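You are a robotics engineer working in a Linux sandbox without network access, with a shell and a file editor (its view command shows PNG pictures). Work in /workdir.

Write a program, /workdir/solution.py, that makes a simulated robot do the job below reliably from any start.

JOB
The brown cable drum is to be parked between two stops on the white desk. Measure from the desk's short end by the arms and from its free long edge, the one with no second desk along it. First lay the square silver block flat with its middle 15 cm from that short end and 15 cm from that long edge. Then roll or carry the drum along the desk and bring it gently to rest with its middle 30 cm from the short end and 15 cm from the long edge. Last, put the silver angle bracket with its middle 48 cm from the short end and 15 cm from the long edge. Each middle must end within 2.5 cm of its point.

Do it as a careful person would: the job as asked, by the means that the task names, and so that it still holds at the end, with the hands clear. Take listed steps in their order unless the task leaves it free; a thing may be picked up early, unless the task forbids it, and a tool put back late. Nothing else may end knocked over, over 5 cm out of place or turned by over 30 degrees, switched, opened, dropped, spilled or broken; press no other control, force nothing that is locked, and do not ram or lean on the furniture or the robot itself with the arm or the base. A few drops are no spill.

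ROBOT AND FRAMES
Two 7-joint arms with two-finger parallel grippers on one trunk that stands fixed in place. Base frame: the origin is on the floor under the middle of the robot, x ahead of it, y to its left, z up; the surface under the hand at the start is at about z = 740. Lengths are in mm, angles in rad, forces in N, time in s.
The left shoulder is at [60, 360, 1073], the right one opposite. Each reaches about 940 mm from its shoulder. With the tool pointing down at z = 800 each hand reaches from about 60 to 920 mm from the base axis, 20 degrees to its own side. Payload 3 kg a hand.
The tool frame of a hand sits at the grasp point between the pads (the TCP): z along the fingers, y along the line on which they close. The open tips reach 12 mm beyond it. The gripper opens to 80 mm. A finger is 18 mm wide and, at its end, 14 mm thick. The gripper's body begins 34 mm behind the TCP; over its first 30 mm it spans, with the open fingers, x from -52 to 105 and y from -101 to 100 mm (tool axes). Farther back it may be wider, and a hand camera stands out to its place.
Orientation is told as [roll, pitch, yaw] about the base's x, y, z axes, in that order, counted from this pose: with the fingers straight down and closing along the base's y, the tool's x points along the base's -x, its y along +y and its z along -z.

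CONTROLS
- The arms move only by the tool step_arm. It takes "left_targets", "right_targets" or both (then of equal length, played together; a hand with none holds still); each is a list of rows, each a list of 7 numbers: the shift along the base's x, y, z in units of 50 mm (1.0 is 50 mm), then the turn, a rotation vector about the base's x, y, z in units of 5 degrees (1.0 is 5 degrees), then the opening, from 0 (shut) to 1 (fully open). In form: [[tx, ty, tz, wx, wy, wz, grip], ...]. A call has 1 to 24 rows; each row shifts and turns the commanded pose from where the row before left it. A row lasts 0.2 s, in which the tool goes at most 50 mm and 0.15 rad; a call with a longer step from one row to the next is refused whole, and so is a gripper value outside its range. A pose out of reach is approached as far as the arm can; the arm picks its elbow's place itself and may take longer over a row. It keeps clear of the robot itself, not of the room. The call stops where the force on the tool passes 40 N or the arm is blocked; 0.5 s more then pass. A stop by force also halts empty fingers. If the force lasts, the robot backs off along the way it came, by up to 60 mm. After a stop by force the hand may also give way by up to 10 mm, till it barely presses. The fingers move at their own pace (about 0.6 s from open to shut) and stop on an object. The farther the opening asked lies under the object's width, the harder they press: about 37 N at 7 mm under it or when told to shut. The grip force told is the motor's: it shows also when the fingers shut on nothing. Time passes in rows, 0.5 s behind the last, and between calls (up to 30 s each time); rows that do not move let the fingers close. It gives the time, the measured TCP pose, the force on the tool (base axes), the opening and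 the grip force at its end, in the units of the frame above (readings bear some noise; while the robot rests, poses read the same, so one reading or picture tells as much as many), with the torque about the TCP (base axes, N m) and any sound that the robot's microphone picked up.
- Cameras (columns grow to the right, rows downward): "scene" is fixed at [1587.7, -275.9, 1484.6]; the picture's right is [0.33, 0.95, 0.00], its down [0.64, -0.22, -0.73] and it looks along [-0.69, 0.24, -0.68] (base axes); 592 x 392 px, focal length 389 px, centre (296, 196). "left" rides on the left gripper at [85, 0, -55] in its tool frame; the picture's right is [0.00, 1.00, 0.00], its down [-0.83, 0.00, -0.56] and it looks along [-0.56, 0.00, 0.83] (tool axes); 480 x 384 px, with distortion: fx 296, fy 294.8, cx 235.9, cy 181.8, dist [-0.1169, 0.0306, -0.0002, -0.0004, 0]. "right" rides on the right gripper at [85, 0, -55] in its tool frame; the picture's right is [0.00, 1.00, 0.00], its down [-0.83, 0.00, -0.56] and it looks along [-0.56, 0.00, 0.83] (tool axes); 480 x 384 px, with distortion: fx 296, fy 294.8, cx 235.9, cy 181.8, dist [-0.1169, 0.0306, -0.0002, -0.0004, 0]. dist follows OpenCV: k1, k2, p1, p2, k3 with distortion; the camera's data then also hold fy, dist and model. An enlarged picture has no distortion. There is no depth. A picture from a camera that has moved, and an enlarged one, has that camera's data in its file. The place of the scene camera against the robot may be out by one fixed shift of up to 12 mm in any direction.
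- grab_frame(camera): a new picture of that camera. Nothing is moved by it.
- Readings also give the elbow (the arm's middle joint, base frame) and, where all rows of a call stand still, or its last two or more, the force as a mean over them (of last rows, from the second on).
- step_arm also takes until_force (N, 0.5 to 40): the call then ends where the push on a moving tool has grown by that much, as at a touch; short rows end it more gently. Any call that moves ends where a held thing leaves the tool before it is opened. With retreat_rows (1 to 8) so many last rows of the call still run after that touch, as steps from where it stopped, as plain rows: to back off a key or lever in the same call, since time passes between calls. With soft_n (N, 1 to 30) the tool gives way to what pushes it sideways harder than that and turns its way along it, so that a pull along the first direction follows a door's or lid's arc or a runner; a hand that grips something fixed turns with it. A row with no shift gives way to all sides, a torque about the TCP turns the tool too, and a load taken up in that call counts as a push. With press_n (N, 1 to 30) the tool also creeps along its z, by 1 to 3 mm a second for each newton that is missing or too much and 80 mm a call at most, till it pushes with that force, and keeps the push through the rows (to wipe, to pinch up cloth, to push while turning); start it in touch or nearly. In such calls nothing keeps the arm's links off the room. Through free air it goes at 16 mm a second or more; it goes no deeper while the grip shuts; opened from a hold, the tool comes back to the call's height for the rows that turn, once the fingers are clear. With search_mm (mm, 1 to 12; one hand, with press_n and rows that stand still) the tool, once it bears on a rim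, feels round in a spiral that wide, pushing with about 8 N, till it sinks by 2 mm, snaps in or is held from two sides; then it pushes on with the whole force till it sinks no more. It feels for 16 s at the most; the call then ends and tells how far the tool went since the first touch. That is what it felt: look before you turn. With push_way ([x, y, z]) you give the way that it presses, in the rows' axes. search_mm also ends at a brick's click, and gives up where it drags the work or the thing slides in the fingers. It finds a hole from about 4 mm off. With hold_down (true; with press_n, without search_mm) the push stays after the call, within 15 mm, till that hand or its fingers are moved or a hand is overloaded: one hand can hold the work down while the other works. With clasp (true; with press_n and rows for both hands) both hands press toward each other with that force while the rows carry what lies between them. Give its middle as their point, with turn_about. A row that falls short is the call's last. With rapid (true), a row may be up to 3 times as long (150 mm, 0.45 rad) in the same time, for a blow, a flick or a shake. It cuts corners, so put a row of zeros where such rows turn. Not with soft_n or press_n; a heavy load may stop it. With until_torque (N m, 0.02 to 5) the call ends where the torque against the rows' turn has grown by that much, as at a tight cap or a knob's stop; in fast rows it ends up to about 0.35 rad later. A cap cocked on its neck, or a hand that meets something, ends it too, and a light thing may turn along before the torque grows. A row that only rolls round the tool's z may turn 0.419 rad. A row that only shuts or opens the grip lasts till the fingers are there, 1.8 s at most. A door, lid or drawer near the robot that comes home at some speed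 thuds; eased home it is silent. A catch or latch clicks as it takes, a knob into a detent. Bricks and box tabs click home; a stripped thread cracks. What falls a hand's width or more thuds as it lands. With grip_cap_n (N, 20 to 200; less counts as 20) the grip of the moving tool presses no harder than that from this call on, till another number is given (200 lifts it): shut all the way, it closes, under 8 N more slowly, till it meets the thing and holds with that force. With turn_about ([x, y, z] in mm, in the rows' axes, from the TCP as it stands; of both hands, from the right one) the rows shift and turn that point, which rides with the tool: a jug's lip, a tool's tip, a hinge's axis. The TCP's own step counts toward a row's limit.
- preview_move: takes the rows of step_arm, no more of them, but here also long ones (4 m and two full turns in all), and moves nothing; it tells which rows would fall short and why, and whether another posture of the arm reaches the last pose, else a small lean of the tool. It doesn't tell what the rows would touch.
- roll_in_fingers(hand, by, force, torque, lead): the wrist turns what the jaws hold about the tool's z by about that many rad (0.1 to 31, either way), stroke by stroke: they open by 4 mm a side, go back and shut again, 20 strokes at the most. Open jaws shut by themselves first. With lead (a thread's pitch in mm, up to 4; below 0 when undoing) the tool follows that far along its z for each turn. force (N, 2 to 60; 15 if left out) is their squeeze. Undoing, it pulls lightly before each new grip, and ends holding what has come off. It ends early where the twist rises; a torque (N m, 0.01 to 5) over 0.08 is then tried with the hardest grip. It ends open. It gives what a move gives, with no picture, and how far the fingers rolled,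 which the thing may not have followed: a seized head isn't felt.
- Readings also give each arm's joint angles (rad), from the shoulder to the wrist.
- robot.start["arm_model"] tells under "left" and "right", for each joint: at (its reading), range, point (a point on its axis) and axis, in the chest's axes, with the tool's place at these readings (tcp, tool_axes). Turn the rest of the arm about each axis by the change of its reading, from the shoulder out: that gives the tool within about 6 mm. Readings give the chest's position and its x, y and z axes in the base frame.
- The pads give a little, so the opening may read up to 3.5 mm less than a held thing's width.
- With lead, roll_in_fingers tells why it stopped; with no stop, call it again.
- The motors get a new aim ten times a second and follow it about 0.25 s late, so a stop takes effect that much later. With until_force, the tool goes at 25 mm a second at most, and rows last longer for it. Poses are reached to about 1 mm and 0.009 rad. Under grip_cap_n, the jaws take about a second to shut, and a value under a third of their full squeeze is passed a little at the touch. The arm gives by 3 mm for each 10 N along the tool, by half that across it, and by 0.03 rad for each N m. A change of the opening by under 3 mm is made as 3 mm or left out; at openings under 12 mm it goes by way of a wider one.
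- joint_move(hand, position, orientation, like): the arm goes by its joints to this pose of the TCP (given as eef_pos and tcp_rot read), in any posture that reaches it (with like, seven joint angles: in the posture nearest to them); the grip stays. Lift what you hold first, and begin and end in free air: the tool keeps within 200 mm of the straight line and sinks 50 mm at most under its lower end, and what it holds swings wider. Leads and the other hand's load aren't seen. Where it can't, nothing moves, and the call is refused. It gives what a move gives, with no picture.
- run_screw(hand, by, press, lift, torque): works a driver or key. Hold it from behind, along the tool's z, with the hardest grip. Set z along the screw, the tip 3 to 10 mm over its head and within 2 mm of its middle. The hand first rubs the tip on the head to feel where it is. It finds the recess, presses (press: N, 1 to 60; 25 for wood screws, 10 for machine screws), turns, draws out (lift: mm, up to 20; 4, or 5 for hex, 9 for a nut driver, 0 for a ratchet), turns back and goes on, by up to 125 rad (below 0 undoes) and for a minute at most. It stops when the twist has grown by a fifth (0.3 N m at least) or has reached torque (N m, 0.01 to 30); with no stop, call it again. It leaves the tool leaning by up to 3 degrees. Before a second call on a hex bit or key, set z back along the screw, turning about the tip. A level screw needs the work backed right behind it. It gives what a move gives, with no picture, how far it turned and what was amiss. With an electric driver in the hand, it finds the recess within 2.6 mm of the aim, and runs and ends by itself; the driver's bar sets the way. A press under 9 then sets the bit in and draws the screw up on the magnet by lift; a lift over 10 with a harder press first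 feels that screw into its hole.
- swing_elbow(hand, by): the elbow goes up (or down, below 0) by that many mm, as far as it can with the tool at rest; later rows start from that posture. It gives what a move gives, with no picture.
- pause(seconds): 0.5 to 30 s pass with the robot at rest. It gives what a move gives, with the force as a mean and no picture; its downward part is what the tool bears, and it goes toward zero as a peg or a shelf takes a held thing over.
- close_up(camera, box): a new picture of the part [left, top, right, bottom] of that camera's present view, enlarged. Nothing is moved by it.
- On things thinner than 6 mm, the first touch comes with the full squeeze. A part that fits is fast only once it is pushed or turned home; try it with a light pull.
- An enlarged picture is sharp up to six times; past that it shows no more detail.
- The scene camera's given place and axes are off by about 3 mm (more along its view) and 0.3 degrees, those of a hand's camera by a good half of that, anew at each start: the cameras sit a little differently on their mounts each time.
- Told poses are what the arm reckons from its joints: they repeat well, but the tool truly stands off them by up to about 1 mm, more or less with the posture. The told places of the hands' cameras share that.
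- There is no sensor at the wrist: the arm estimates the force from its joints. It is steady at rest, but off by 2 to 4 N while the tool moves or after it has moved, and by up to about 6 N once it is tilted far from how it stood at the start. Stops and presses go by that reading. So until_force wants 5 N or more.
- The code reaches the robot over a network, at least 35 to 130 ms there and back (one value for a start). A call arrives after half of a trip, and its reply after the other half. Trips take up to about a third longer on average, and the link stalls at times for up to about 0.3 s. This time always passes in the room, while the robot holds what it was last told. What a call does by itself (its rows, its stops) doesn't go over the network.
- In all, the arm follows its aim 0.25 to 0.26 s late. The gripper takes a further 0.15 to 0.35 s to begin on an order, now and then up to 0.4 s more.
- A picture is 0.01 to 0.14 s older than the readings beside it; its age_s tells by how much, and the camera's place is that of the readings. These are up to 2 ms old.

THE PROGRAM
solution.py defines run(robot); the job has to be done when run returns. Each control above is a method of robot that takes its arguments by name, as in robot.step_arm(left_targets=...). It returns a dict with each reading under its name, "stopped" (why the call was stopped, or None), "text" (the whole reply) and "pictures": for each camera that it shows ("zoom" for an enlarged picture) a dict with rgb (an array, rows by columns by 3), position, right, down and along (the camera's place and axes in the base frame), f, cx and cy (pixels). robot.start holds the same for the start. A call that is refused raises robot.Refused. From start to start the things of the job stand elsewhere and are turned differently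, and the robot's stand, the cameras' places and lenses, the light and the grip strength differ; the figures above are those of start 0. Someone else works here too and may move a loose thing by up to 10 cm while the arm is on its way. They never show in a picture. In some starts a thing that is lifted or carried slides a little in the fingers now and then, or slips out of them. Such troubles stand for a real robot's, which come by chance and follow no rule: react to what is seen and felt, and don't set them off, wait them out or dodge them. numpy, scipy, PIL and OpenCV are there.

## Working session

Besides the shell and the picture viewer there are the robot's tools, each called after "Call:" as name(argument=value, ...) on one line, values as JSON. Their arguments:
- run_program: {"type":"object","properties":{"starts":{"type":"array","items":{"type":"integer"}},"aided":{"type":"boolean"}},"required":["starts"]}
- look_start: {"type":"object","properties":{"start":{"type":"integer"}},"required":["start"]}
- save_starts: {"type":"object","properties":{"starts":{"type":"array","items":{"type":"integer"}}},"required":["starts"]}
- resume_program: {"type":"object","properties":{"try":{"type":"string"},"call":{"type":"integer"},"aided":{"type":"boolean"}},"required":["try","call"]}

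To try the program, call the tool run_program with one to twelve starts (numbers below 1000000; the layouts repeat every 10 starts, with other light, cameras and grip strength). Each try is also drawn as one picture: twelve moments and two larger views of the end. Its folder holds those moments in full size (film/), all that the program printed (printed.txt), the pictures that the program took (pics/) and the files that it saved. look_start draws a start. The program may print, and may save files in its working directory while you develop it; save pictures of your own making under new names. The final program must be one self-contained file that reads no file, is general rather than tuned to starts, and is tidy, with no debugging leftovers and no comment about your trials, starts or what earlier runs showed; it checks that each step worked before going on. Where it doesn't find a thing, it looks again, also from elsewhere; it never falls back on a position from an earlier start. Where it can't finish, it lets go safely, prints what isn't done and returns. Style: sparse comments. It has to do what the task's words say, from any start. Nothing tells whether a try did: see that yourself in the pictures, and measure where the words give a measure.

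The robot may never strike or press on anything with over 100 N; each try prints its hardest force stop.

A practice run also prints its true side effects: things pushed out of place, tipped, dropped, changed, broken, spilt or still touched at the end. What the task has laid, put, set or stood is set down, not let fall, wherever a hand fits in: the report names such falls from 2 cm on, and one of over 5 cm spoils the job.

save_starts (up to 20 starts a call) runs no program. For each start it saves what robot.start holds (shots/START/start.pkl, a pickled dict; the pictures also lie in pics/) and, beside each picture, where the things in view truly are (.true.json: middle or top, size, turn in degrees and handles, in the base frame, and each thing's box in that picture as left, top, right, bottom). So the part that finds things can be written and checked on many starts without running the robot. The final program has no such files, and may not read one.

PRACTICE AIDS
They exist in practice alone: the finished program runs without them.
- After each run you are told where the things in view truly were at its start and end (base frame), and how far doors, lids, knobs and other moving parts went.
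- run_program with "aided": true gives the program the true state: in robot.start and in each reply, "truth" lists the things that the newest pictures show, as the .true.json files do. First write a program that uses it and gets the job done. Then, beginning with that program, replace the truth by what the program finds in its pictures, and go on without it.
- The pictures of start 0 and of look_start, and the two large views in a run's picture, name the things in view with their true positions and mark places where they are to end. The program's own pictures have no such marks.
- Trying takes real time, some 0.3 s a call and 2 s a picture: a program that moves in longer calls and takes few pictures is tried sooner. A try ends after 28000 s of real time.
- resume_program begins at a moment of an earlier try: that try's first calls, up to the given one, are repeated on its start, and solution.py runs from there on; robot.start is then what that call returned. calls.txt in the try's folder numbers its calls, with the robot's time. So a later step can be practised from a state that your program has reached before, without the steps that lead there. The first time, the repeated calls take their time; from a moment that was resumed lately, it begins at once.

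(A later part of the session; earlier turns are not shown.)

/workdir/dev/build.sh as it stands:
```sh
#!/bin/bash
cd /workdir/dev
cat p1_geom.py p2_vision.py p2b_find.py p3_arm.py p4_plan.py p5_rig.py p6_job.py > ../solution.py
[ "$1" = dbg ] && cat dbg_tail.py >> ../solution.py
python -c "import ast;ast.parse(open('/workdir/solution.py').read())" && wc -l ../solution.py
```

```bash
cd /workdir/dev && ./build.sh dbg && wc -l ../solution.py && cat p1_geom.py p2_vision.py
```

```text
1318 ../solution.py
1318 ../solution.py
"""Park the cable drum between the silver block and the angle bracket on the white desk."""
import heapq
import itertools
from dataclasses import dataclass, replace

import cv2
import numpy as np
from scipy import ndimage
from scipy.spatial.transform import Rotation

DESK_Z = 740.0
GOALS = {"block": (150, 150), "drum": (300, 150), "bracket": (480, 150)}  # from short end, long edge
TOLERANCE = 25.0
HANDS = ("left", "right")
UP = np.array([0.0, 0.0, 1.0])
TOOL_DOWN = np.diag([-1.0, 1.0, -1.0])


class Trouble(Exception):
    """A step did not work out."""


# ---------------------------------------------------------------- geometry
# A pose is [x, y, z, roll, pitch, yaw]; most functions also take arrays of poses.

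def norm(v):
    return np.linalg.norm(v, axis=-1)


def unit(v):
    return v / np.maximum(norm(v), 1e-9)[..., None]


def dot(a, b):
    return np.sum(a * b, axis=-1)


def wrap(angle, period=2 * np.pi):
    return (angle + period / 2) % period - period / 2


def grid(*axes):
    return np.stack(np.meshgrid(*axes, indexing="ij"), -1).reshape(-1, len(axes)).astype(float)


def heading(yaw):
    return np.stack([np.cos(yaw), np.sin(yaw)], -1)


def turned(points, yaw):
    c, s = np.cos(yaw), np.sin(yaw)
    x, y, z = np.moveaxis(np.asarray(points, float), -1, 0)
    return np.stack(np.broadcast_arrays(c * x - s * y, s * x + c * y, z), -1)


def tool_axes(pose):
    turns = Rotation.from_euler("xyz", pose.reshape(-1, 6)[:, 3:]).as_matrix()
    return turns.reshape(pose.shape[:-1] + (3, 3)) @ TOOL_DOWN


def from_tool(pose, points):
    return pose[..., None, :3] + points @ np.swapaxes(tool_axes(pose), -1, -2)


def to_tool(pose, points):
    return (points - pose[..., None, :3]) @ tool_axes(pose)


def raised(pose, height):
    return pose + np.array([0, 0, height, 0, 0, 0.0])


def backed_off(pose, distance):
    """The pose drawn back along the fingers, within the upright plane between the pads."""
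    pose = pose.copy()
    pose[..., :3] -= distance * tool_axes(pose * (1, 1, 1, 0, 1, 1))[..., 2]
    return pose


def between(start, end, count):
    return start + np.multiply.outer(np.linspace(0, 1, count), end - start)


def travel(start, end):
    """Length of a move, with a turn counted as the way of the hand's rim."""
    step = end - start
    return norm(step[..., :3]) + 110 * norm(step[..., 3:])


def box_corners(box):
    return grid(*np.transpose(box))


def box_skin(box, spacing):
    lo, hi = np.array(box, float)
    points = grid(*[np.linspace(a, b, int(np.ceil((b - a) / spacing)) + 1) for a, b in zip(lo, hi)])
    return points[(np.isclose(points, lo) | np.isclose(points, hi)).any(1)]


def box_distance(points, box):
    lo, hi = np.array(box, float)
    gap = np.maximum(lo - points, points - hi)
    return norm(np.maximum(gap, 0)) + np.minimum(gap.max(-1), 0)


# ---------------------------------------------------------------- the things
# Own frames: the origin is on the desk under the thing's middle, z is up.

class BoxShape:
    """A part made of boxes. It looks the same again after a turn by `period`."""

    channel, search_step, search_reach = "grey", 2.5, 30

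    def __init__(self, boxes, period):
        self.boxes, self.period = np.array(boxes, float), period
        self.skin = np.vstack([box_skin(box, 15) for box in self.boxes])
        self.height = self.skin[:, 2].max()
        self.radius = norm(self.skin[:, :2]).max()
        self.points, self.tangents = self._edges()

    def distance(self, points):
        return np.min([box_distance(points, box) for box in self.boxes], 0)

    def _edges(self):
        points, tangents = [], []
        for box in self.boxes:
            for a, b in itertools.combinations(box_corners(box), 2):
                if np.count_nonzero(a != b) == 1 and norm(b - a) > 5:
                    n = int(round(norm(b - a) / 5))
                    points += list(a + np.outer((np.arange(n) + 0.5) / n, b - a))
                    tangents += [unit(b - a)] * n
        points, first = np.unique(np.round(points, 3), axis=0, return_index=True)
        return points, np.array(tangents)[first]

    def shown(self, eye):
        """Weight of each edge point as seen from `eye`: 0 if hidden, less where it meets the desk."""
        way = eye - self.points
        way = np.where(np.abs(way) < 1e-6, 1e-6, way)
        weight = np.where(self.points[:, 2] < 0.5, 0.3, 1.0)
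        for lo, hi in self.boxes:
            a, b = (lo + 0.05 - self.points) / way, (hi - 0.05 - self.points) / way
            enter, leave = np.minimum(a, b).max(1), np.maximum(a, b).min(1)
            weight = weight * ~((enter < leave) & (leave > 0))
        return weight


class DrumShape:
    """Two flanges on a core, standing on their rims; it rolls along its own x."""

    channel, search_step, search_reach, period = "brown", 7.0, 63, np.pi
    radius, core, half_width, flange, height = 98.0, 74.0, 31.5, 4.0, 196.0

    def __init__(self):
        inner = self.half_width - self.flange
        angle, y = grid(np.arange(40) * np.pi / 20, (-self.half_width, -inner, inner, self.half_width)).T
        self.outward = np.stack([np.cos(angle), 0 * y, np.sin(angle)], 1)
        self.inside = np.abs(y) == inner
        self.facing = np.outer(np.sign(y) * np.where(self.inside, -1, 1), (0, 1, 0))
        self.tangents = np.cross(self.outward, (0, 1, 0))
        self.points = self.radius * self.outward + np.outer(y, (0, 1, 0)) + self.radius * UP
        self.skin = np.vstack([k * self.radius * self.outward[::m] + np.outer(y[::m], (0, 1, 0))
                               for k, m in ((1, 1), (0.6, 3))]) + self.radius * UP

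    def distance(self, points):
        gap = np.stack([np.hypot(points[..., 0], points[..., 2] - self.radius) - self.radius,
                        np.abs(points[..., 1]) - self.half_width], -1)
        return norm(np.maximum(gap, 0)) + np.minimum(gap.max(-1), 0)

    def shown(self, eye):
        """The flanges' outlines, less what the other flange and the core cover."""
        way = eye - self.points
        outline = dot(way, self.outward) * dot(way, self.facing) < 0
        other = -np.sign(self.points[:, 1]) * self.half_width
        share = (other - self.points[:, 1]) / np.where(np.abs(way[:, 1]) < 1e-6, 1e-6, way[:, 1])
        crossing = self.points + share[:, None] * way
        covered = (np.hypot(crossing[:, 0], crossing[:, 2] - self.radius) < self.radius) & (share < 1)
        through_core = dot(unit(way * (1, 0, 1)), self.outward) < -np.sqrt(1 - (self.core / self.radius) ** 2)
        return 1.0 * (outline & ~(covered & (share > 0)) & ~(through_core & self.inside))


BLOCK = BoxShape([[(-19.3, -19.3, 0), (19.3, 19.3, 16)]], np.pi / 2)
BRACKET = BoxShape([[(-25, -15, 0), (25, 15, 3)], [(-25, -15, 3), (-22, 15, 50)]], 2 * np.pi)
DRUM = DrumShape()
OTHER = BoxShape([[(-32, -32, 0), (32, 32, 22)]], np.pi / 2)  # stands in for whatever else lies about
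SHAPES = {"block": BLOCK, "drum": DRUM, "bracket": BRACKET}


@dataclass(frozen=True)
class Thing:
    shape: object
    x: float
    y: float
    yaw: float = 0.0
    score: float = 0.0

    @property
    def xy(self):
        return np.array([self.x, self.y])

    @property
    def foot(self):
        return np.array([self.x, self.y, DESK_Z])

    @property
    def middle(self):
        return self.foot + self.shape.height / 2 * UP

    def to_world(self, points):
        return turned(points, self.yaw) + self.foot

    def to_own(self, points):
        return turned(points - self.foot, -self.yaw)

    def skin(self):
        return self.to_world(self.shape.skin)

    def distance(self, points):
        return self.shape.distance(self.to_own(points))

    def turn_from(self, other):
        return wrap(self.yaw - other.yaw, self.shape.period)

    def stands_as(self, other):
        return norm(self.xy - other.xy) < 8 and abs(self.turn_from(other)) < 0.15


# ---------------------------------------------------------------- pictures

class Camera:
    def __init__(self, picture):
        self.eye = np.array(picture["position"], float)
        self.axes = np.array([picture["right"], picture["down"], picture["along"]], float)
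        self.focal = np.array([picture["f"], picture.get("fy", picture["f"])], float)
        self.centre = np.array([picture["cx"], picture["cy"]], float)
        self.k1, self.k2 = picture.get("dist", (0, 0))[:2]
        self.size = np.array(np.shape(picture["rgb"])[1::-1])

    def _stretch(self, xy):
        r2 = np.minimum(dot(xy, xy), 2.0)[..., None]
        return 1 + self.k1 * r2 + self.k2 * r2 ** 2

    def pixels(self, local):
        xy = local[..., :2] / np.maximum(local[..., 2:], 1.0)
        return xy * self._stretch(xy) * self.focal + self.centre

    def project(self, points):
        return self.pixels((points - self.eye) @ self.axes.T)

    def on_plane(self, pixels, z=DESK_Z):
        xy = seen = (pixels - self.centre) / self.focal
        for _ in range(8):
            xy = seen / self._stretch(xy)
        ray = xy @ self.axes[:2] + self.axes[2]
        return self.eye + ray * (z - self.eye[2]) / np.minimum(ray[..., 2:], -1e-3)

    def px_per_mm(self, point):
        return self.focal[0] / max((point - self.eye) @ self.axes[2], 30.0)

    def outline(self, points, grow=0):
        """Mask of the pixels that the hull of these points covers."""
        mask = np.zeros(self.size[::-1], np.uint8)
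        points = points[(points - self.eye) @ self.axes[2] > 10]
        if len(points) > 2:
            hull = cv2.convexHull(np.clip(self.project(points), -2e4, 2e4).astype(np.int32))
            cv2.fillConvexPoly(mask, hull, 1)
            cv2.polylines(mask, [hull], True, 1, 1 + 2 * int(grow))
        return mask > 0

    def uncovered(self, covers):
        free = np.zeros(self.size[::-1], bool)
        free[2:-2, 2:-2] = True
        for points in covers:
            free &= ~self.outline(points, grow=4)
        return free

    def share_shown(self, points, covers):
        free = sample(self.uncovered(covers).astype(np.float32), self.project(points))
        return np.mean(free * ((points - self.eye) @ self.axes[2] > 30))


def sample(image, pixels):
    flat = pixels.reshape(-1, pixels.shape[-2], 2).astype(np.float32)
    values = [cv2.remap(image, flat[i:i + 30000], None, cv2.INTER_LINEAR) for i in range(0, len(flat), 30000)]
    return np.concatenate(values).reshape(pixels.shape[:-1] + image.shape[2:])


def blur(image, sigma):
    return cv2.GaussianBlur(image, (0, 0), sigma)


def gradient(image, sigma):
    smooth = blur(image, sigma)
    return np.dstack([cv2.Sobel(smooth, cv2.CV_32F, 1, 0), cv2.Sobel(smooth, cv2.CV_32F, 0, 1)]) / 8


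def thin_edges(image):
    """Crispness of the edges along their crests, and the direction towards the higher side."""
    slope = gradient(image, 1.0)
    size, way = norm(slope), unit(slope)
    here = np.dstack(np.meshgrid(np.arange(size.shape[1]), np.arange(size.shape[0])))
    crest = (size >= sample(size, here + way)) & (size > sample(size, here - way))
    return crest * np.maximum(size - norm(gradient(image, 4.0)), 0), way


class View(Camera):
    """A picture, with what is in the way (`covers`, clouds of points) masked out."""

    def __init__(self, picture, covers):
        super().__init__(picture)
        self.rgb = np.asarray(picture["rgb"], np.float32)
        self.free = self.uncovered(covers)
        self.grey = np.log(self.rgb.mean(2) + 20)
        smooth = blur(self.rgb, 1.0)
        self.tint = (smooth[..., 0] - smooth[..., 2]) / (smooth.sum(2) + 40)
        self._fields = {}

    def brown(self, least=0.14):
        return (self.tint - np.clip(np.median(self.tint), -0.04, 0.04) > least) & self.free

    def edges_on_plane(self, least, z=DESK_Z, mask=True):
        """Edge pixels laid on a level plane: places, normals to the bright side, lengths, crispness."""
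        crisp, way = thin_edges(self.grey)
        keep = (crisp > least) & self.free & mask
        pixels, way = np.argwhere(keep)[:, ::-1].astype(float), way[keep]
        place = self.on_plane(pixels, z)[:, :2]
        run = self.on_plane(pixels + way[:, ::-1] * (1, -1), z)[:, :2] - place
        normal = unit(run[:, ::-1] * (1, -1))
        normal *= np.sign(dot(normal, self.on_plane(pixels + way, z)[:, :2] - place))[:, None]
        return place, normal, norm(run), crisp[keep]

    def edge_field(self, channel, sigma):
        """Edges as doubled-angle vectors, spread by sigma; a clean line peaks at 1."""
        if channel not in self._fields:
            if channel == "brown":
                image, floor = self.rgb[..., 0] - self.rgb[..., 2], 2.5
            else:
                image, floor = self.grey, 0.008
            crisp, way = thin_edges(image)
            floor = max(floor, 2.5 * np.median(crisp[crisp > 0]))
            weight = self.free * crisp ** 2 / (crisp ** 2 + floor ** 2)
            self._fields[channel] = (weight[..., None] * doubled(way)).astype(np.float32)
        return blur(self._fields[channel], sigma) * np.float32(sigma * np.sqrt(2 * np.pi))


def doubled(way):
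    x, y = way[..., 0], way[..., 1]
    return np.stack([x * x - y * y, 2 * x * y], -1)


# ---------------------------------------------------------------- fitting shapes to edges

def edge_scores(view, shape, places, yaws, slack):
    """Share of the shape's edges found within `slack` mm, for each yaw and place."""
    feet = np.c_[places, np.full(len(places), DESK_Z)]
    middle = feet.mean(0)
    field = view.edge_field(shape.channel, max(0.8, slack * view.px_per_mm(middle + shape.height / 2 * UP)))
    field = np.dstack([field, view.free.astype(np.float32)])
    scores = []
    for yaw in yaws:
        weight = shape.shown(turned(view.eye - middle, -yaw))
        points, tangents = (turned(v[weight > 0], yaw) for v in (shape.points, shape.tangents))
        run = view.project(middle + points + tangents) - view.project(middle + points)
        weight = weight[weight > 0] * norm(run)
        found = sample(field, view.project(feet[:, None] + points))
        match = np.clip(-dot(found[..., :2], doubled(unit(run))), 0, 1) * found[..., 2]
        scores.append(match @ weight / np.maximum(found[..., 2] @ weight, 0.6 * weight.sum() + 1e-6))
    return np.array(scores)


def fit_shape(views, shape, xy, reach):
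    """The best place for the shape within `reach` of xy, from coarse to fine."""
    def search(around, offsets, yaws, slack, keep):
        places = around + grid(offsets, offsets)
        scores = np.mean([edge_scores(view, shape, places, yaws, slack) for view in views], 0)
        cube = scores.reshape(len(yaws), len(offsets), len(offsets))
        peaks = np.flatnonzero(cube == ndimage.maximum_filter(cube, 3, mode=("wrap", "nearest", "nearest")))
        best = peaks[np.argsort(-scores.flat[peaks])[:keep]]
        return [Thing(shape, *places[i % len(places)], yaws[i // len(places)], scores.flat[i]) for i in best]

    step, turn = shape.search_step, np.radians(7.5)
    yaws, fits = np.arange(0, shape.period - 1e-6, turn), []
    for fit in search(np.asarray(xy), np.arange(-reach, reach + step / 2, step), yaws, 0.7 * step, 4):
        for scale in (0.4, 0.15):
            steps = np.arange(-3, 4) * scale
            fit, = search(fit.xy, steps * step, fit.yaw + steps * turn, (0.2 + 0.5 * scale) * step, 1)
        fits.append(fit)
    return max(fits, key=lambda fit: fit.score)
```

```bash
cd /workdir/dev && cat p2b_find.py p3_arm.py
```

```text
# ---------------------------------------------------------------- finding the desk and what is on it

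@dataclass(frozen=True)
class Desk:
    corner: np.ndarray
    axes: np.ndarray  # rows: away from the short end, away from the free long edge
    width: float

    def point(self, measures):
        return self.corner + np.asarray(measures, float) @ self.axes

    def measures(self, xy):
        return (xy - self.corner) @ self.axes.T

    def holds(self, xy, margin):
        at = self.measures(xy)
        return (at.min(-1) > margin) & (at[..., 1] < self.width - margin)

    @property
    def yaw(self):
        return np.arctan2(*self.axes[0, ::-1])


def desk_rims(views):
    """Places and inward normals of the edges between white and dark, laid on the desk's plane."""
    places, normals, eyes = [], [], []
    for view in views:
        light, dark = (f(blur(view.grey, 0.8), np.ones((9, 9))) for f in (cv2.dilate, cv2.erode))
        white = np.percentile(view.grey[view.free], 97)
        coloured = cv2.dilate(np.abs(view.tint - np.median(view.tint)), np.ones((9, 9))) > 0.13
        place, normal, length, _ = view.edges_on_plane(
            0.025, mask=(light - dark > 0.45) & (light > white - 0.6) & ~coloured)
        near = (length < 12) & (norm(place) < 1900)
        places.append(place[near])
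        normals.append(normal[near])
        eyes.append(np.tile(view.eye[:2], (near.sum(), 1)))
    return np.vstack(places), np.vstack(normals), np.vstack(eyes)


def covered_length(positions):
    return 10.0 * len(np.unique(positions // 10))


def rim_lines(places, normals):
    """Straight rims in the four directions of the furniture: (inward normal, offset, its points)."""
    def counts(yaw):
        near = places[normals @ heading(yaw) > 0.97]
        return np.histogram(near @ heading(yaw), 800, (-2000, 2000))[0].astype(float)

    quarters = np.arange(4) * np.pi / 2
    yaw = max(np.radians(np.arange(0, 90, 0.5)), key=lambda a: sum(np.sum(counts(a + q) ** 2) for q in quarters))
    lines = []
    for quarter in quarters:
        normal, count = heading(yaw + quarter), ndimage.gaussian_filter1d(counts(yaw + quarter), 1.0)
        for peak in np.flatnonzero((count == ndimage.maximum_filter1d(count, 9)) & (count > 5)):
            offset = 5.0 * peak - 1997.5
            on = (normals @ normal > 0.95) & (np.abs(places @ normal - offset) < 11)
            lines.append((normal, offset, places[on]))
    return lines


def drop_beyond(views, corner, along, inward):
    """How much darker it is beyond an edge than inside it (about 0 at a second desk); nan if unseen."""
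    drops = []
    for view in views:
        levels = []
        for side in (1, -1):
            at = corner + grid(np.arange(40, 450, 15), side * np.arange(50, 150, 10)) @ np.array([along, inward])
            pixels = view.project(np.c_[at, np.full(len(at), DESK_Z)])
            seen = sample(view.free.astype(np.float32), pixels) > 0.99
            if seen.sum() > 20:
                levels.append(np.median(sample(view.grey, pixels)[seen]))
        if len(levels) == 2:
            drops.append(levels[0] - levels[1])
    return np.median(drops) if drops else np.nan


def find_desk(views, scene):
    """The corner with floor beyond both edges; its long edge is the one that faces the far rim."""
    places, normals, _ = desk_rims(views)
    lines = rim_lines(places, normals)
    best, best_score = None, 150.0
    for (long_n, long_d, long_at), (end_n, end_d, end_at) in itertools.permutations(lines, 2):
        if abs(long_n @ end_n) > 0.1:
            continue
        corner = long_n * long_d + end_n * end_d
        runs = (long_at - corner) @ end_n, (end_at - corner) @ long_n
        near = min(covered_length(run[(run > 0) & (run < 450)]) for run in runs)
        if (near < 150 or not drop_beyond(views + [scene], corner, end_n, long_n) > 0.25
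                or drop_beyond(views + [scene], corner, long_n, end_n) < 0.25):
            continue
        facing = [(covered_length((at - corner) @ end_n), -offset - long_d) for normal, offset, at in lines
                  if normal @ long_n < -0.9 and 500 < -offset - long_d < 1000]
        far_length, width = max(facing, default=(0, 800))
        score = near * (1 + (covered_length(runs[0][runs[0] > 0]) + far_length) / 1000) - 0.1 * norm(corner)
        if score > best_score:
            best, best_score = Desk(corner, np.array([end_n, long_n]), width), score
    return best


def refine_desk(desk, views):
    """Refit both edges from the pictures taken above the desk, which cannot show its sides."""
    places, normals, eyes = desk_rims(views)
    for band in (20, 5):
        at, rows, offsets = desk.measures(places), [], []
        for edge in (0, 1):
            run = at[:, 1 - edge]
            on = ((normals @ desk.axes[edge] > 0.95) & (np.abs(at[:, edge]) < band) & (run > 10) & (run < 650)
                  & (desk.measures(eyes)[:, edge] > 0))
            if covered_length(run[on]) < 150:
                return None
            rows.append(np.c_[np.tile(np.eye(2)[edge], (on.sum(), 1)), run[on] * (2 * edge - 1)])
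            offsets.append(at[on, edge])
        *shift, turn = np.linalg.lstsq(np.vstack(rows), np.concatenate(offsets), rcond=None)[0]
        spin = np.array([[np.cos(turn), np.sin(turn)], [-np.sin(turn), np.cos(turn)]])
        desk = Desk(desk.point(shift), spin @ desk.axes, desk.width)
    return desk


def find_drum(view, desk):
    """Fit the drum to what is brown over the desk."""
    pixels = np.argwhere(ndimage.binary_opening(view.brown()))[:, ::-1].astype(float)
    over = view.on_plane(pixels, DESK_Z + DRUM.radius)
    over = over[desk.holds(over[:, :2], -100) & (norm(over[:, :2]) < 1250)]
    if len(over) < 150:
        return None
    return fit_shape([view], DRUM, np.median(over[:, :2], 0), 105)


def edge_clusters(view, desk, mask):
    """Places on the desk where crisp edges of several directions gather, with their strength."""
    plain = cv2.erode((np.abs(view.tint - np.median(view.tint)) < 0.2).astype(np.uint8), np.ones((7, 7))) > 0
    place, normal, length, crisp = view.edges_on_plane(0.008, DESK_Z + 10, mask & plain)
    on = desk.holds(place, 12) & (norm(place) < 1150) & (length < 8)
    weight = (length * np.minimum(crisp / 0.03, 1))[on]
    at, cell = desk.measures(place[on]), 5.0
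    total, *sides = (ndimage.gaussian_filter(np.histogram2d(*at.T, 280, [(0, 280 * cell)] * 2, weights=w)[0], 3.5)
                     for w in (weight, *(weight * doubled(normal[on]).T)))
    strength = (total - np.hypot(*sides)) * 2 * np.pi * 3.5 ** 2
    peaks = np.argwhere((strength == ndimage.maximum_filter(strength, 13)) & (strength > 8))
    return [(desk.point((peak + 0.5) * cell), strength[tuple(peak)]) for peak in peaks]


def find_spots(views, desk, drum):
    """Where small things may lie, likeliest first: (place, strength in the best view, mean over the views)."""
    masks = [view.free & ~view.outline(drum.skin(), 3 + 8 * view.px_per_mm(drum.middle)) if drum else view.free
             for view in views]
    clusters = [edge_clusters(view, desk, mask) for view, mask in zip(views, masks)]
    spots = []
    for xy, best in sorted(itertools.chain(*clusters), key=lambda cluster: -cluster[1]):
        if best > 30 and all(norm(xy - spot[0]) > 45 for spot in spots):
            votes = []
            for view, mask, found in zip(views, masks, clusters):
                vote = max([strength for at, strength in found if norm(at - xy) < 45], default=0)
                if sample(mask.astype(np.float32), view.project(Thing(OTHER, *xy).skin())).mean() > 0.9 or vote > 30:
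                    votes.append(vote)
            spots.append((xy, best, np.mean(votes)))
    return sorted(spots, key=lambda spot: -spot[2])[:8]

# ---------------------------------------------------------------- the arms

CRUISE_Z = DESK_Z + 260  # an empty hand passes over the drum at this height
PARK = np.array([400, 480, DESK_Z + 410, 0, 0, 0])  # of the left hand; the right one mirrors it
HAND_BOXES = [  # tool frame: palm, side housing, camera, flange
    [(-32, -102, -102), (32, 102, -34)],
    [(-52, -35, -100), (-32, 35, -34)],
    [(32, -25, -105), (105, 25, -34)],
    [(-44, -92, -165), (44, 92, -100)],
]
HAND_SKIN = np.vstack([box_skin(box, 26) for box in HAND_BOXES])


def finger_boxes(opening):
    half = opening / 2
    parts = [((-9, half, -10), (9, half + 14, 12)), ((-11, half + 4, -34), (11, half + 27, -10))]
    return [np.sort(np.array(part) * (1, side, 1), 0) for side in (1, -1) for part in parts]


def finger_skin(opening):
    return np.vstack([box_skin(box, 14) for box in finger_boxes(opening)])


class Arm:
    """Reach and outline of one arm, taken with its elbow up."""

    STRETCH_MARGIN = 9.0

    def __init__(self, hand, start):
        model = start["arm_model"][hand]
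        points, axes = np.array(model["point"]), np.array(model["axis"])
        self.hand, self.side = hand, 1 if hand == "left" else -1
        self.shoulder = start["chest position"] + points[0] @ np.array(start["chest axes"])
        self.upper, self.fore = norm(points[3] - points[0]), norm(points[5] - points[3])
        self.fore_kink = np.arccos(abs(dot(axes[4], unit(points[5] - points[3]))))
        back = (points[5] - model["tcp"]) @ np.transpose(model["tool_axes"])
        self.wrist_offset, self.wrist_height = np.hypot(*back[:2]), abs(back[2])
        self.ranges = np.array(model["range"])

    def posture(self, poses):
        """Elbow, wrist and hub (where the wrist meets the tool's axis), stretch left, joints in range."""
        axes = tool_axes(poses)
        tool_z = axes[..., 2]
        hub = poses[..., :3] - self.wrist_height * tool_z
        forearm = unit(hub - self.shoulder)
        for _ in range(4):
            back = unit(dot(forearm, tool_z)[..., None] * tool_z - forearm)
            wrist = hub + self.wrist_offset * back
            span, line = norm(wrist - self.shoulder), unit(wrist - self.shoulder)
            above = unit(UP - line[..., 2:] * line)
            along = np.minimum((span ** 2 + self.upper ** 2 - self.fore ** 2) / (2 * span), self.upper)
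            rise = np.sqrt(np.maximum(self.upper ** 2 - along ** 2, 0))
            elbow = self.shoulder + along[..., None] * line + rise[..., None] * above
            dip = (np.arctan2(rise, span - along) + self.fore_kink)[..., None]
            forearm = np.cos(dip) * line - np.sin(dip) * above
        bend = np.arccos(np.clip(dot(forearm, tool_z), -1, 1))
        twist = np.arctan2(dot(np.cross(axes[..., 0], back), tool_z), dot(axes[..., 0], back))
        twist = self.side * (poses[..., 5] + wrap(twist - poses[..., 5]))
        within = ((bend > 0.15) & (bend < self.ranges[5, 1] - 0.4) & (span > 300)
                  & (twist > self.ranges[6, 0] + 0.25) & (twist < self.ranges[6, 1] - 0.25))
        return elbow, wrist, hub, self.upper + self.fore - self.STRETCH_MARGIN - span, within

    def room(self, poses):
        """How far the arm could still stretch; negative where the pose is not to be had."""
        *_, room, within = self.posture(poses)
        apart = norm(poses[..., :2] - PARK[:2] * (1, -self.side)) > 300
        return np.where(within & apart, room, -1.0)

    def drawn_in(self, poses):
        """The poses, moved towards the shoulder as far as it takes to reach them."""
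        poses = poses.copy()
        short = np.maximum(4 - self.posture(poses)[3], 0)
        poses[..., :2] += 1.2 * short[..., None] * unit(self.shoulder[:2] - poses[..., :2])
        return poses

    def above(self, poses):
        return self.drawn_in(np.maximum(poses, [-np.inf, -np.inf, CRUISE_Z] + [-np.inf] * 3))

    def links(self, poses):
        """Balls (middles, radii) that hold the wrist and the forearm."""
        elbow, wrist, hub, *_ = self.posture(poses)
        across = unit(np.cross(wrist - hub, tool_axes(poses)[..., 2]))
        middles = [hub, wrist, wrist + 45 * across, wrist - 45 * across]
        middles += [wrist + share * (elbow - wrist) for share in (0.15, 0.3, 0.5, 0.75, 1.0)]
        return np.stack(middles, -2), np.array([62, 62, 58, 58, 75, 75, 75, 75, 85.0])

    def clearance(self, poses, opening, obstacles, load=()):
        """Least distance (up to 40 mm) of arm, hand and load from the obstacles, and of the hand from the desk."""
        points = from_tool(poses, np.vstack([HAND_SKIN, finger_skin(opening), np.reshape(load, (-1, 3))]))
        middles, radii = self.links(poses)
        least = np.minimum(points[:, :len(HAND_SKIN), 2].min(1) - DESK_Z + 5, 40)
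        for thing in obstacles:
            near = ((np.abs(points[..., :2] - thing.xy).max(-1) < thing.shape.radius + 45)
                    & (points[..., 2] < DESK_Z + thing.shape.height + 40))
            np.minimum.at(least, np.nonzero(near)[0], thing.distance(points[near]))
            least = np.minimum(least, (thing.distance(middles) - radii).min(1))
        return least
```

```bash
cd /workdir/dev && cat p4_plan.py p5_rig.py
```

```text
# ---------------------------------------------------------------- planning

APPROACH = 55.0  # straight run-in along the fingers
LIFT = 25.0  # a load travels this high, so that it comes to no harm if it slips
LEAST_GAP, ROUTE_GAP = 9.0, 25.0


@dataclass(frozen=True)
class Grip:
    pose: np.ndarray  # in the thing's own frame
    opening: float
    widths: tuple  # range of the opening with the thing in the fingers
    cost: float
    tilts: bool = False  # the thing takes on the hand's roll, so it is set down with none

    def on(self, foot, yaws):
        poses = np.tile(self.pose, (len(yaws), 1))
        poses[:, :3] = turned(self.pose[:3], yaws) + foot
        poses[:, 5] += yaws
        return poses


def block_grips():
    for turn, pitch in np.radians(grid(range(0, 360, 15), range(-40, 51, 10))):
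        skew = abs(wrap(turn, np.pi / 2))
        height = 12 * np.cos(pitch) + 9 * abs(np.sin(pitch)) + 2.5
        pose = np.r_[6 * np.sin(pitch) * heading(turn), height, 0, pitch, turn]
        if skew < 0.1:
            yield Grip(pose, 66, (35, 44), 2.5 * abs(pitch))
        else:
            yield Grip(pose, 78, (35, 59), 2.5 * abs(pitch) + 2.5 + skew)


def bracket_grips():
    """The upright leg, taken by its edges or by its faces."""
    for quarter, pitch in grid(range(4), np.radians(range(-50, 51, 10))):
        pose = np.array([-23.5, 0, 27, 0, pitch, quarter * np.pi / 2])
        if quarter % 2:
            yield Grip(pose, 36, (1.2, 7), 2.5 * abs(pitch))
        else:
            yield Grip(pose, 56, (25, 33), 2.5 * abs(pitch) + 0.8)


def drum_grips():
    """Across both flanges near the top or, at the end of the reach, on the nearer flange."""
    for turn, pitch, roll in np.radians(grid((0, 180), range(-40, 41, 10), range(-12, 13, 4))):
        lean = np.clip(pitch, -0.35, 0.35)
        out = (DRUM.radius - 27) / np.cos(lean)
        place = turned([out * np.sin(pitch - lean), 0, DRUM.radius + out * np.cos(pitch - lean)], turn)
        yield Grip(np.r_[place, roll, pitch, turn], 80, (59, 70), 3.0 * abs(pitch) + 14 * abs(roll))
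    for turn, pitch, roll in np.radians(grid((0, 180), range(-30, 31, 10), (-14, -7, 7, 14))):
        out, side = DRUM.radius - 7, -np.sign(roll) * (DRUM.half_width - DRUM.flange / 2)
        place = turned([out * np.sin(pitch), side, DRUM.radius + out * np.cos(pitch)], turn)
        yield Grip(np.r_[place, roll, pitch, turn], 30, (2, 10), 5 + 3.0 * abs(pitch) + 14 * abs(roll), tilts=True)


GRIPS = {shape: sorted(grips(), key=lambda grip: grip.cost)
         for shape, grips in ((BLOCK, block_grips), (BRACKET, bracket_grips), (DRUM, drum_grips))}


@dataclass(frozen=True)
class Transfer:
    arm: Arm
    grip: Grip
    source: Thing
    target: Thing
    pick: np.ndarray
    place: np.ndarray
    cost: float
    route: tuple = ()


def access_costs(arm, poses, opening, obstacles):
    """Cost of coming down to each pose and leaving it again; inf where the hand does not fit or reach."""
    ready = backed_off(poses, APPROACH)
    stages = np.concatenate([between(poses, ready, 3), between(ready, arm.above(ready), 6)[1:], [raised(poses, LIFT)]])
    room = arm.room(stages).min(0)
    costs = np.full(len(poses), np.inf)
    if (room > 0).any():
        gap = arm.clearance(stages[:, room > 0].reshape(-1, 6), opening, obstacles).reshape(len(stages), -1).min(0)
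        costs[room > 0] = np.where(gap > LEAST_GAP, (40 - gap) ** 2 / 400, np.inf)
    return costs + np.maximum(25 - room, 0) / 30


def find_route(arm, start, end, opening, obstacles, load, desk, hops):
    """Waypoints that take a load from start to end over the desk, at most `hops` higher than these."""
    ends = np.array([start, end])
    at = desk.measures(ends[:, :2])
    lines = [np.r_[np.arange(min(pair) - 210, max(pair) + 211, 70), pair] for pair in at.T]
    u, v, hop, share = grid(*lines, hops, (0, 0.5, 1)).T
    nodes = np.tile(end, (len(u), 1))
    nodes[:, :2], nodes[:, 2], nodes[:, 5] = desk.point(np.c_[u, v]), end[2] + hop, end[5] + share * (start - end)[5]
    nodes = nodes[desk.holds(nodes[:, :2], min(70, at.min() - 1)) & (arm.room(nodes) > 0)]
    nodes = np.vstack([ends, nodes[arm.clearance(nodes, opening, obstacles, load) > LEAST_GAP]])
    end_gaps = arm.clearance(ends, opening, obstacles, load)
    if end_gaps.min() < -4:
        return None

    def passable(a, b):
        poses = between(a, b, int(travel(a, b) / 15) + 2)
        needed = np.minimum(ROUTE_GAP, (end_gaps - 3 + 0.05 * norm(poses[:, None, :2] - ends[:, :2])).min(1))
        return arm.room(poses).min() > -2 and (arm.clearance(poses, opening, obstacles, load) > needed).all()

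    ahead, toll = travel(nodes, end), 30 + 4 * np.maximum(nodes[:, 2] - end[2], 0)
    toll[1] = 0
    queue, reached = [(0.0, 0.0, (0,))], set()
    for _ in range(500):
        while queue and queue[0][2][-1] in reached:
            heapq.heappop(queue)
        if not queue:
            break
        _, spent, path = heapq.heappop(queue)
        if len(path) > 1 and not passable(*nodes[list(path[-2:])]):
            continue
        if path[-1] == 1:
            return tuple(nodes[list(path)])
        reached.add(path[-1])
        costs = spent + travel(nodes[path[-1]], nodes) + toll
        for node in set(range(len(nodes))) - reached:
            heapq.heappush(queue, (costs[node] + 1.5 * ahead[node], costs[node], path + (node,)))
    return None


def transfers(arms, thing, xy, obstacles, desk):
    """Ways to take the thing and stand it at xy, cheapest first."""
    shape, found = thing.shape, []
    turns = np.arange(-3 * np.pi, 3 * np.pi, np.pi if shape is DRUM else np.pi / 12)
    targets = [Thing(shape, *xy, desk.yaw + turn) for turn in turns]
    fits = np.array([all(other.distance(target.skin()).min() > LEAST_GAP for other in obstacles) for target in targets])
    turns, targets = turns[fits], list(itertools.compress(targets, fits))
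    for grip, arm in itertools.product(GRIPS[shape] if targets else [], arms):
        if len(found) >= 8 and grip.cost > found[0].cost:
            break
        picks = grip.on(thing.foot, wrap(thing.yaw) + 2 * np.pi * np.arange(-2, 2))
        pick_costs = access_costs(arm, picks, grip.opening, obstacles)
        if np.isinf(pick_costs).all():
            continue
        pick = picks[pick_costs.argmin()]
        places = grip.on(targets[0].foot, desk.yaw + turns)
        places[:, 3] *= not grip.tilts
        costs = (grip.cost + pick_costs.min() + access_costs(arm, places, grip.opening, obstacles)
                 + 0.1 * abs(pick[5]) + 0.2 * np.abs(places[:, 5] - pick[5]) + 0.5 * np.abs(wrap(turns, np.pi / 2)))
        best = costs.argmin()
        if np.isfinite(costs[best]):
            found.append(Transfer(arm, grip, thing, targets[best], pick, places[best], costs[best]))
            found.sort(key=lambda transfer: transfer.cost)
    return found


def plan_transfer(arms, thing, xy, obstacles, desk):
    """The best transfer with a route, going round things rather than over them."""
    for hops, transfer in itertools.product(((0,), (0, 55)), transfers(arms, thing, xy, obstacles, desk)[:5]):
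        load = to_tool(transfer.place, transfer.target.skin())
        route = find_route(transfer.arm, raised(transfer.pick, LIFT), raised(transfer.place, LIFT),
                           transfer.grip.widths[1], obstacles, load, desk, hops)
        if route:
            return replace(transfer, route=route)
    return None


# ---------------------------------------------------------------- the robot

BRISK, GENTLE, CREEP = 42.0, 16.0, 3.5  # top speeds, in mm a row
CUBE = box_corners([(-1, -1, -1), (1, 1, 1)])


def for_hand(pose, arm):
    """A pose given for the left hand, mirrored if the arm is the right one."""
    return np.asarray(pose, float) * (1, arm.side, 1, arm.side, 1, arm.side)


def rows_through(poses, opening):
    turns = Rotation.from_euler("xyz", poses[:, 3:])
    spins = np.degrees((turns[1:] * turns[:-1].inv()).as_rotvec())
    return np.c_[np.diff(poses[:, :3], axis=0) / 50, spins / 5, np.full(len(spins), opening / 80)].tolist()


class Rig:
    """The controls, with the latest readings."""

    def __init__(self, robot):
        self.robot, self.reading = robot, robot.start
        self.arms = {hand: Arm(hand, robot.start) for hand in HANDS}
        self.first_poses = {hand: self.pose(hand) for hand in HANDS}
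        self.openings = dict.fromkeys(HANDS, 80.0)

    def pose(self, hand):
        """The measured pose, its yaw counted on past a half turn as the joints stand."""
        pose = np.r_[self.reading[hand + "_eef_pos"], self.reading[hand + "_tcp_rot"]]
        joints = self.reading[hand + "_joint angles"]
        wound = self.arms[hand].side * (joints[6] - joints[0] - joints[2])
        pose[5] = wound + wrap(pose[5] - wound)
        return pose

    def width(self, hand):
        return self.reading[hand + "_gripper_width"]

    def follow(self, paths, speed, **stops):
        """Run each hand smoothly through its waypoints; returns why it was stopped, or None."""
        paths = {hand: np.vstack([self.pose(hand), path]) for hand, path in paths.items()}
        marks = {}
        for hand, path in paths.items():
            steps = np.diff(path, axis=0)
            marks[hand] = np.r_[0, np.cumsum(np.maximum(norm(steps[:, :3]), 330 * norm(steps[:, 3:])) + 1e-6)]
        rows = 1.5 * max(mark[-1] for mark in marks.values()) / speed
        calls = int(np.ceil(rows / 24))
        time = np.linspace(0, 1, max(int(np.ceil(rows / calls)), 2) + 1)
        for call in range(calls):
            shares, targets = (call + 3 * time ** 2 - 2 * time ** 3) / calls, {}
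            for hand, path in paths.items():
                poses = np.transpose([np.interp(shares * marks[hand][-1], marks[hand], part) for part in path.T])
                targets[hand + "_targets"] = rows_through(poses, self.openings[hand])
            self.reading = self.robot.step_arm(**targets, **stops)
            if self.reading["stopped"]:
                break
        return self.reading["stopped"]

    def move(self, paths, speed=BRISK):
        stopped = self.follow(paths, speed)
        if stopped:
            raise Trouble(f"a move was stopped ({stopped})")
        for hand, path in paths.items():
            if travel(self.pose(hand), path[-1]) > 15:
                raise Trouble(f"the {hand} hand fell short of its aim")

    def grip(self, hand, opening):
        self.openings[hand] = opening
        self.reading = self.robot.step_arm(**{hand + "_targets": [[0, 0, 0, 0, 0, 0, opening / 80]] * 4})

    def wait(self, seconds):
        self.reading = self.robot.pause(seconds=seconds)

    def cruise(self, goals):
        """Take empty hands up clear of the drum and across to these poses."""
        for hand in goals:
            if self.pose(hand)[2] < CRUISE_Z - 10:
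                self.move({hand: between(self.pose(hand), self.arms[hand].above(self.pose(hand)), 2)})
        paths = {hand: self.arms[hand].drawn_in(between(self.pose(hand), goal, 12))[1:]
                 for hand, goal in goals.items() if travel(self.pose(hand), goal) > 5}
        if paths:
            self.move(paths)

    def spread(self, pose):
        self.cruise({hand: for_hand(pose, arm) for hand, arm in self.arms.items()})

    def send(self, arm, pose):
        """Bring one hand to a pose at cruising height, once the other is out of its way."""
        self.cruise({hand: for_hand(PARK, other) for hand, other in self.arms.items() if other is not arm})
        self.cruise({arm.hand: pose})

    def camera(self, name, pose=None):
        """The camera as it stands now, or as it would with its hand at a pose."""
        camera = Camera(self.robot.start["pictures"][name])
        if name in HANDS:
            first, pose = self.first_poses[name], self.pose(name) if pose is None else pose
            camera.eye = from_tool(pose, to_tool(first, camera.eye[None]))[0]
            camera.axes = camera.axes @ tool_axes(first) @ tool_axes(pose).T
        return camera

    def fingers(self, hand, pose):
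        return [from_tool(pose, box_corners(box)) for box in finger_boxes(self.width(hand))]

    def covers(self, camera):
        """The parts of the robot that may be in a camera's way."""
        covers = []
        for hand, arm in self.arms.items():
            pose = self.pose(hand)
            covers += self.fingers(hand, pose)
            if hand != camera:
                covers.append(from_tool(pose, 1.1 * HAND_SKIN))
                covers += [middle + radius * CUBE for middle, radius in zip(*arm.links(pose))]
        return covers

    def look(self, name, covers=(), around=None, radius=0):
        """A new view; enlarged, if a ball round a point fills only a part of the picture."""
        camera = self.camera(name)
        share = 1 if around is None else max(2 * radius * camera.px_per_mm(around) / camera.size[1], 1 / 6)
        if share > 0.8:
            picture = self.robot.grab_frame(camera=name)["pictures"][name]
        else:
            half = share * camera.size / 2
            middle = np.clip(camera.project(around), half, camera.size - half)
            box = np.r_[middle - half, middle + half].round().astype(int).tolist()
            picture = self.robot.close_up(camera=name, box=box)["pictures"]["zoom"]
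        return View(picture, self.covers(name) + list(covers))
```

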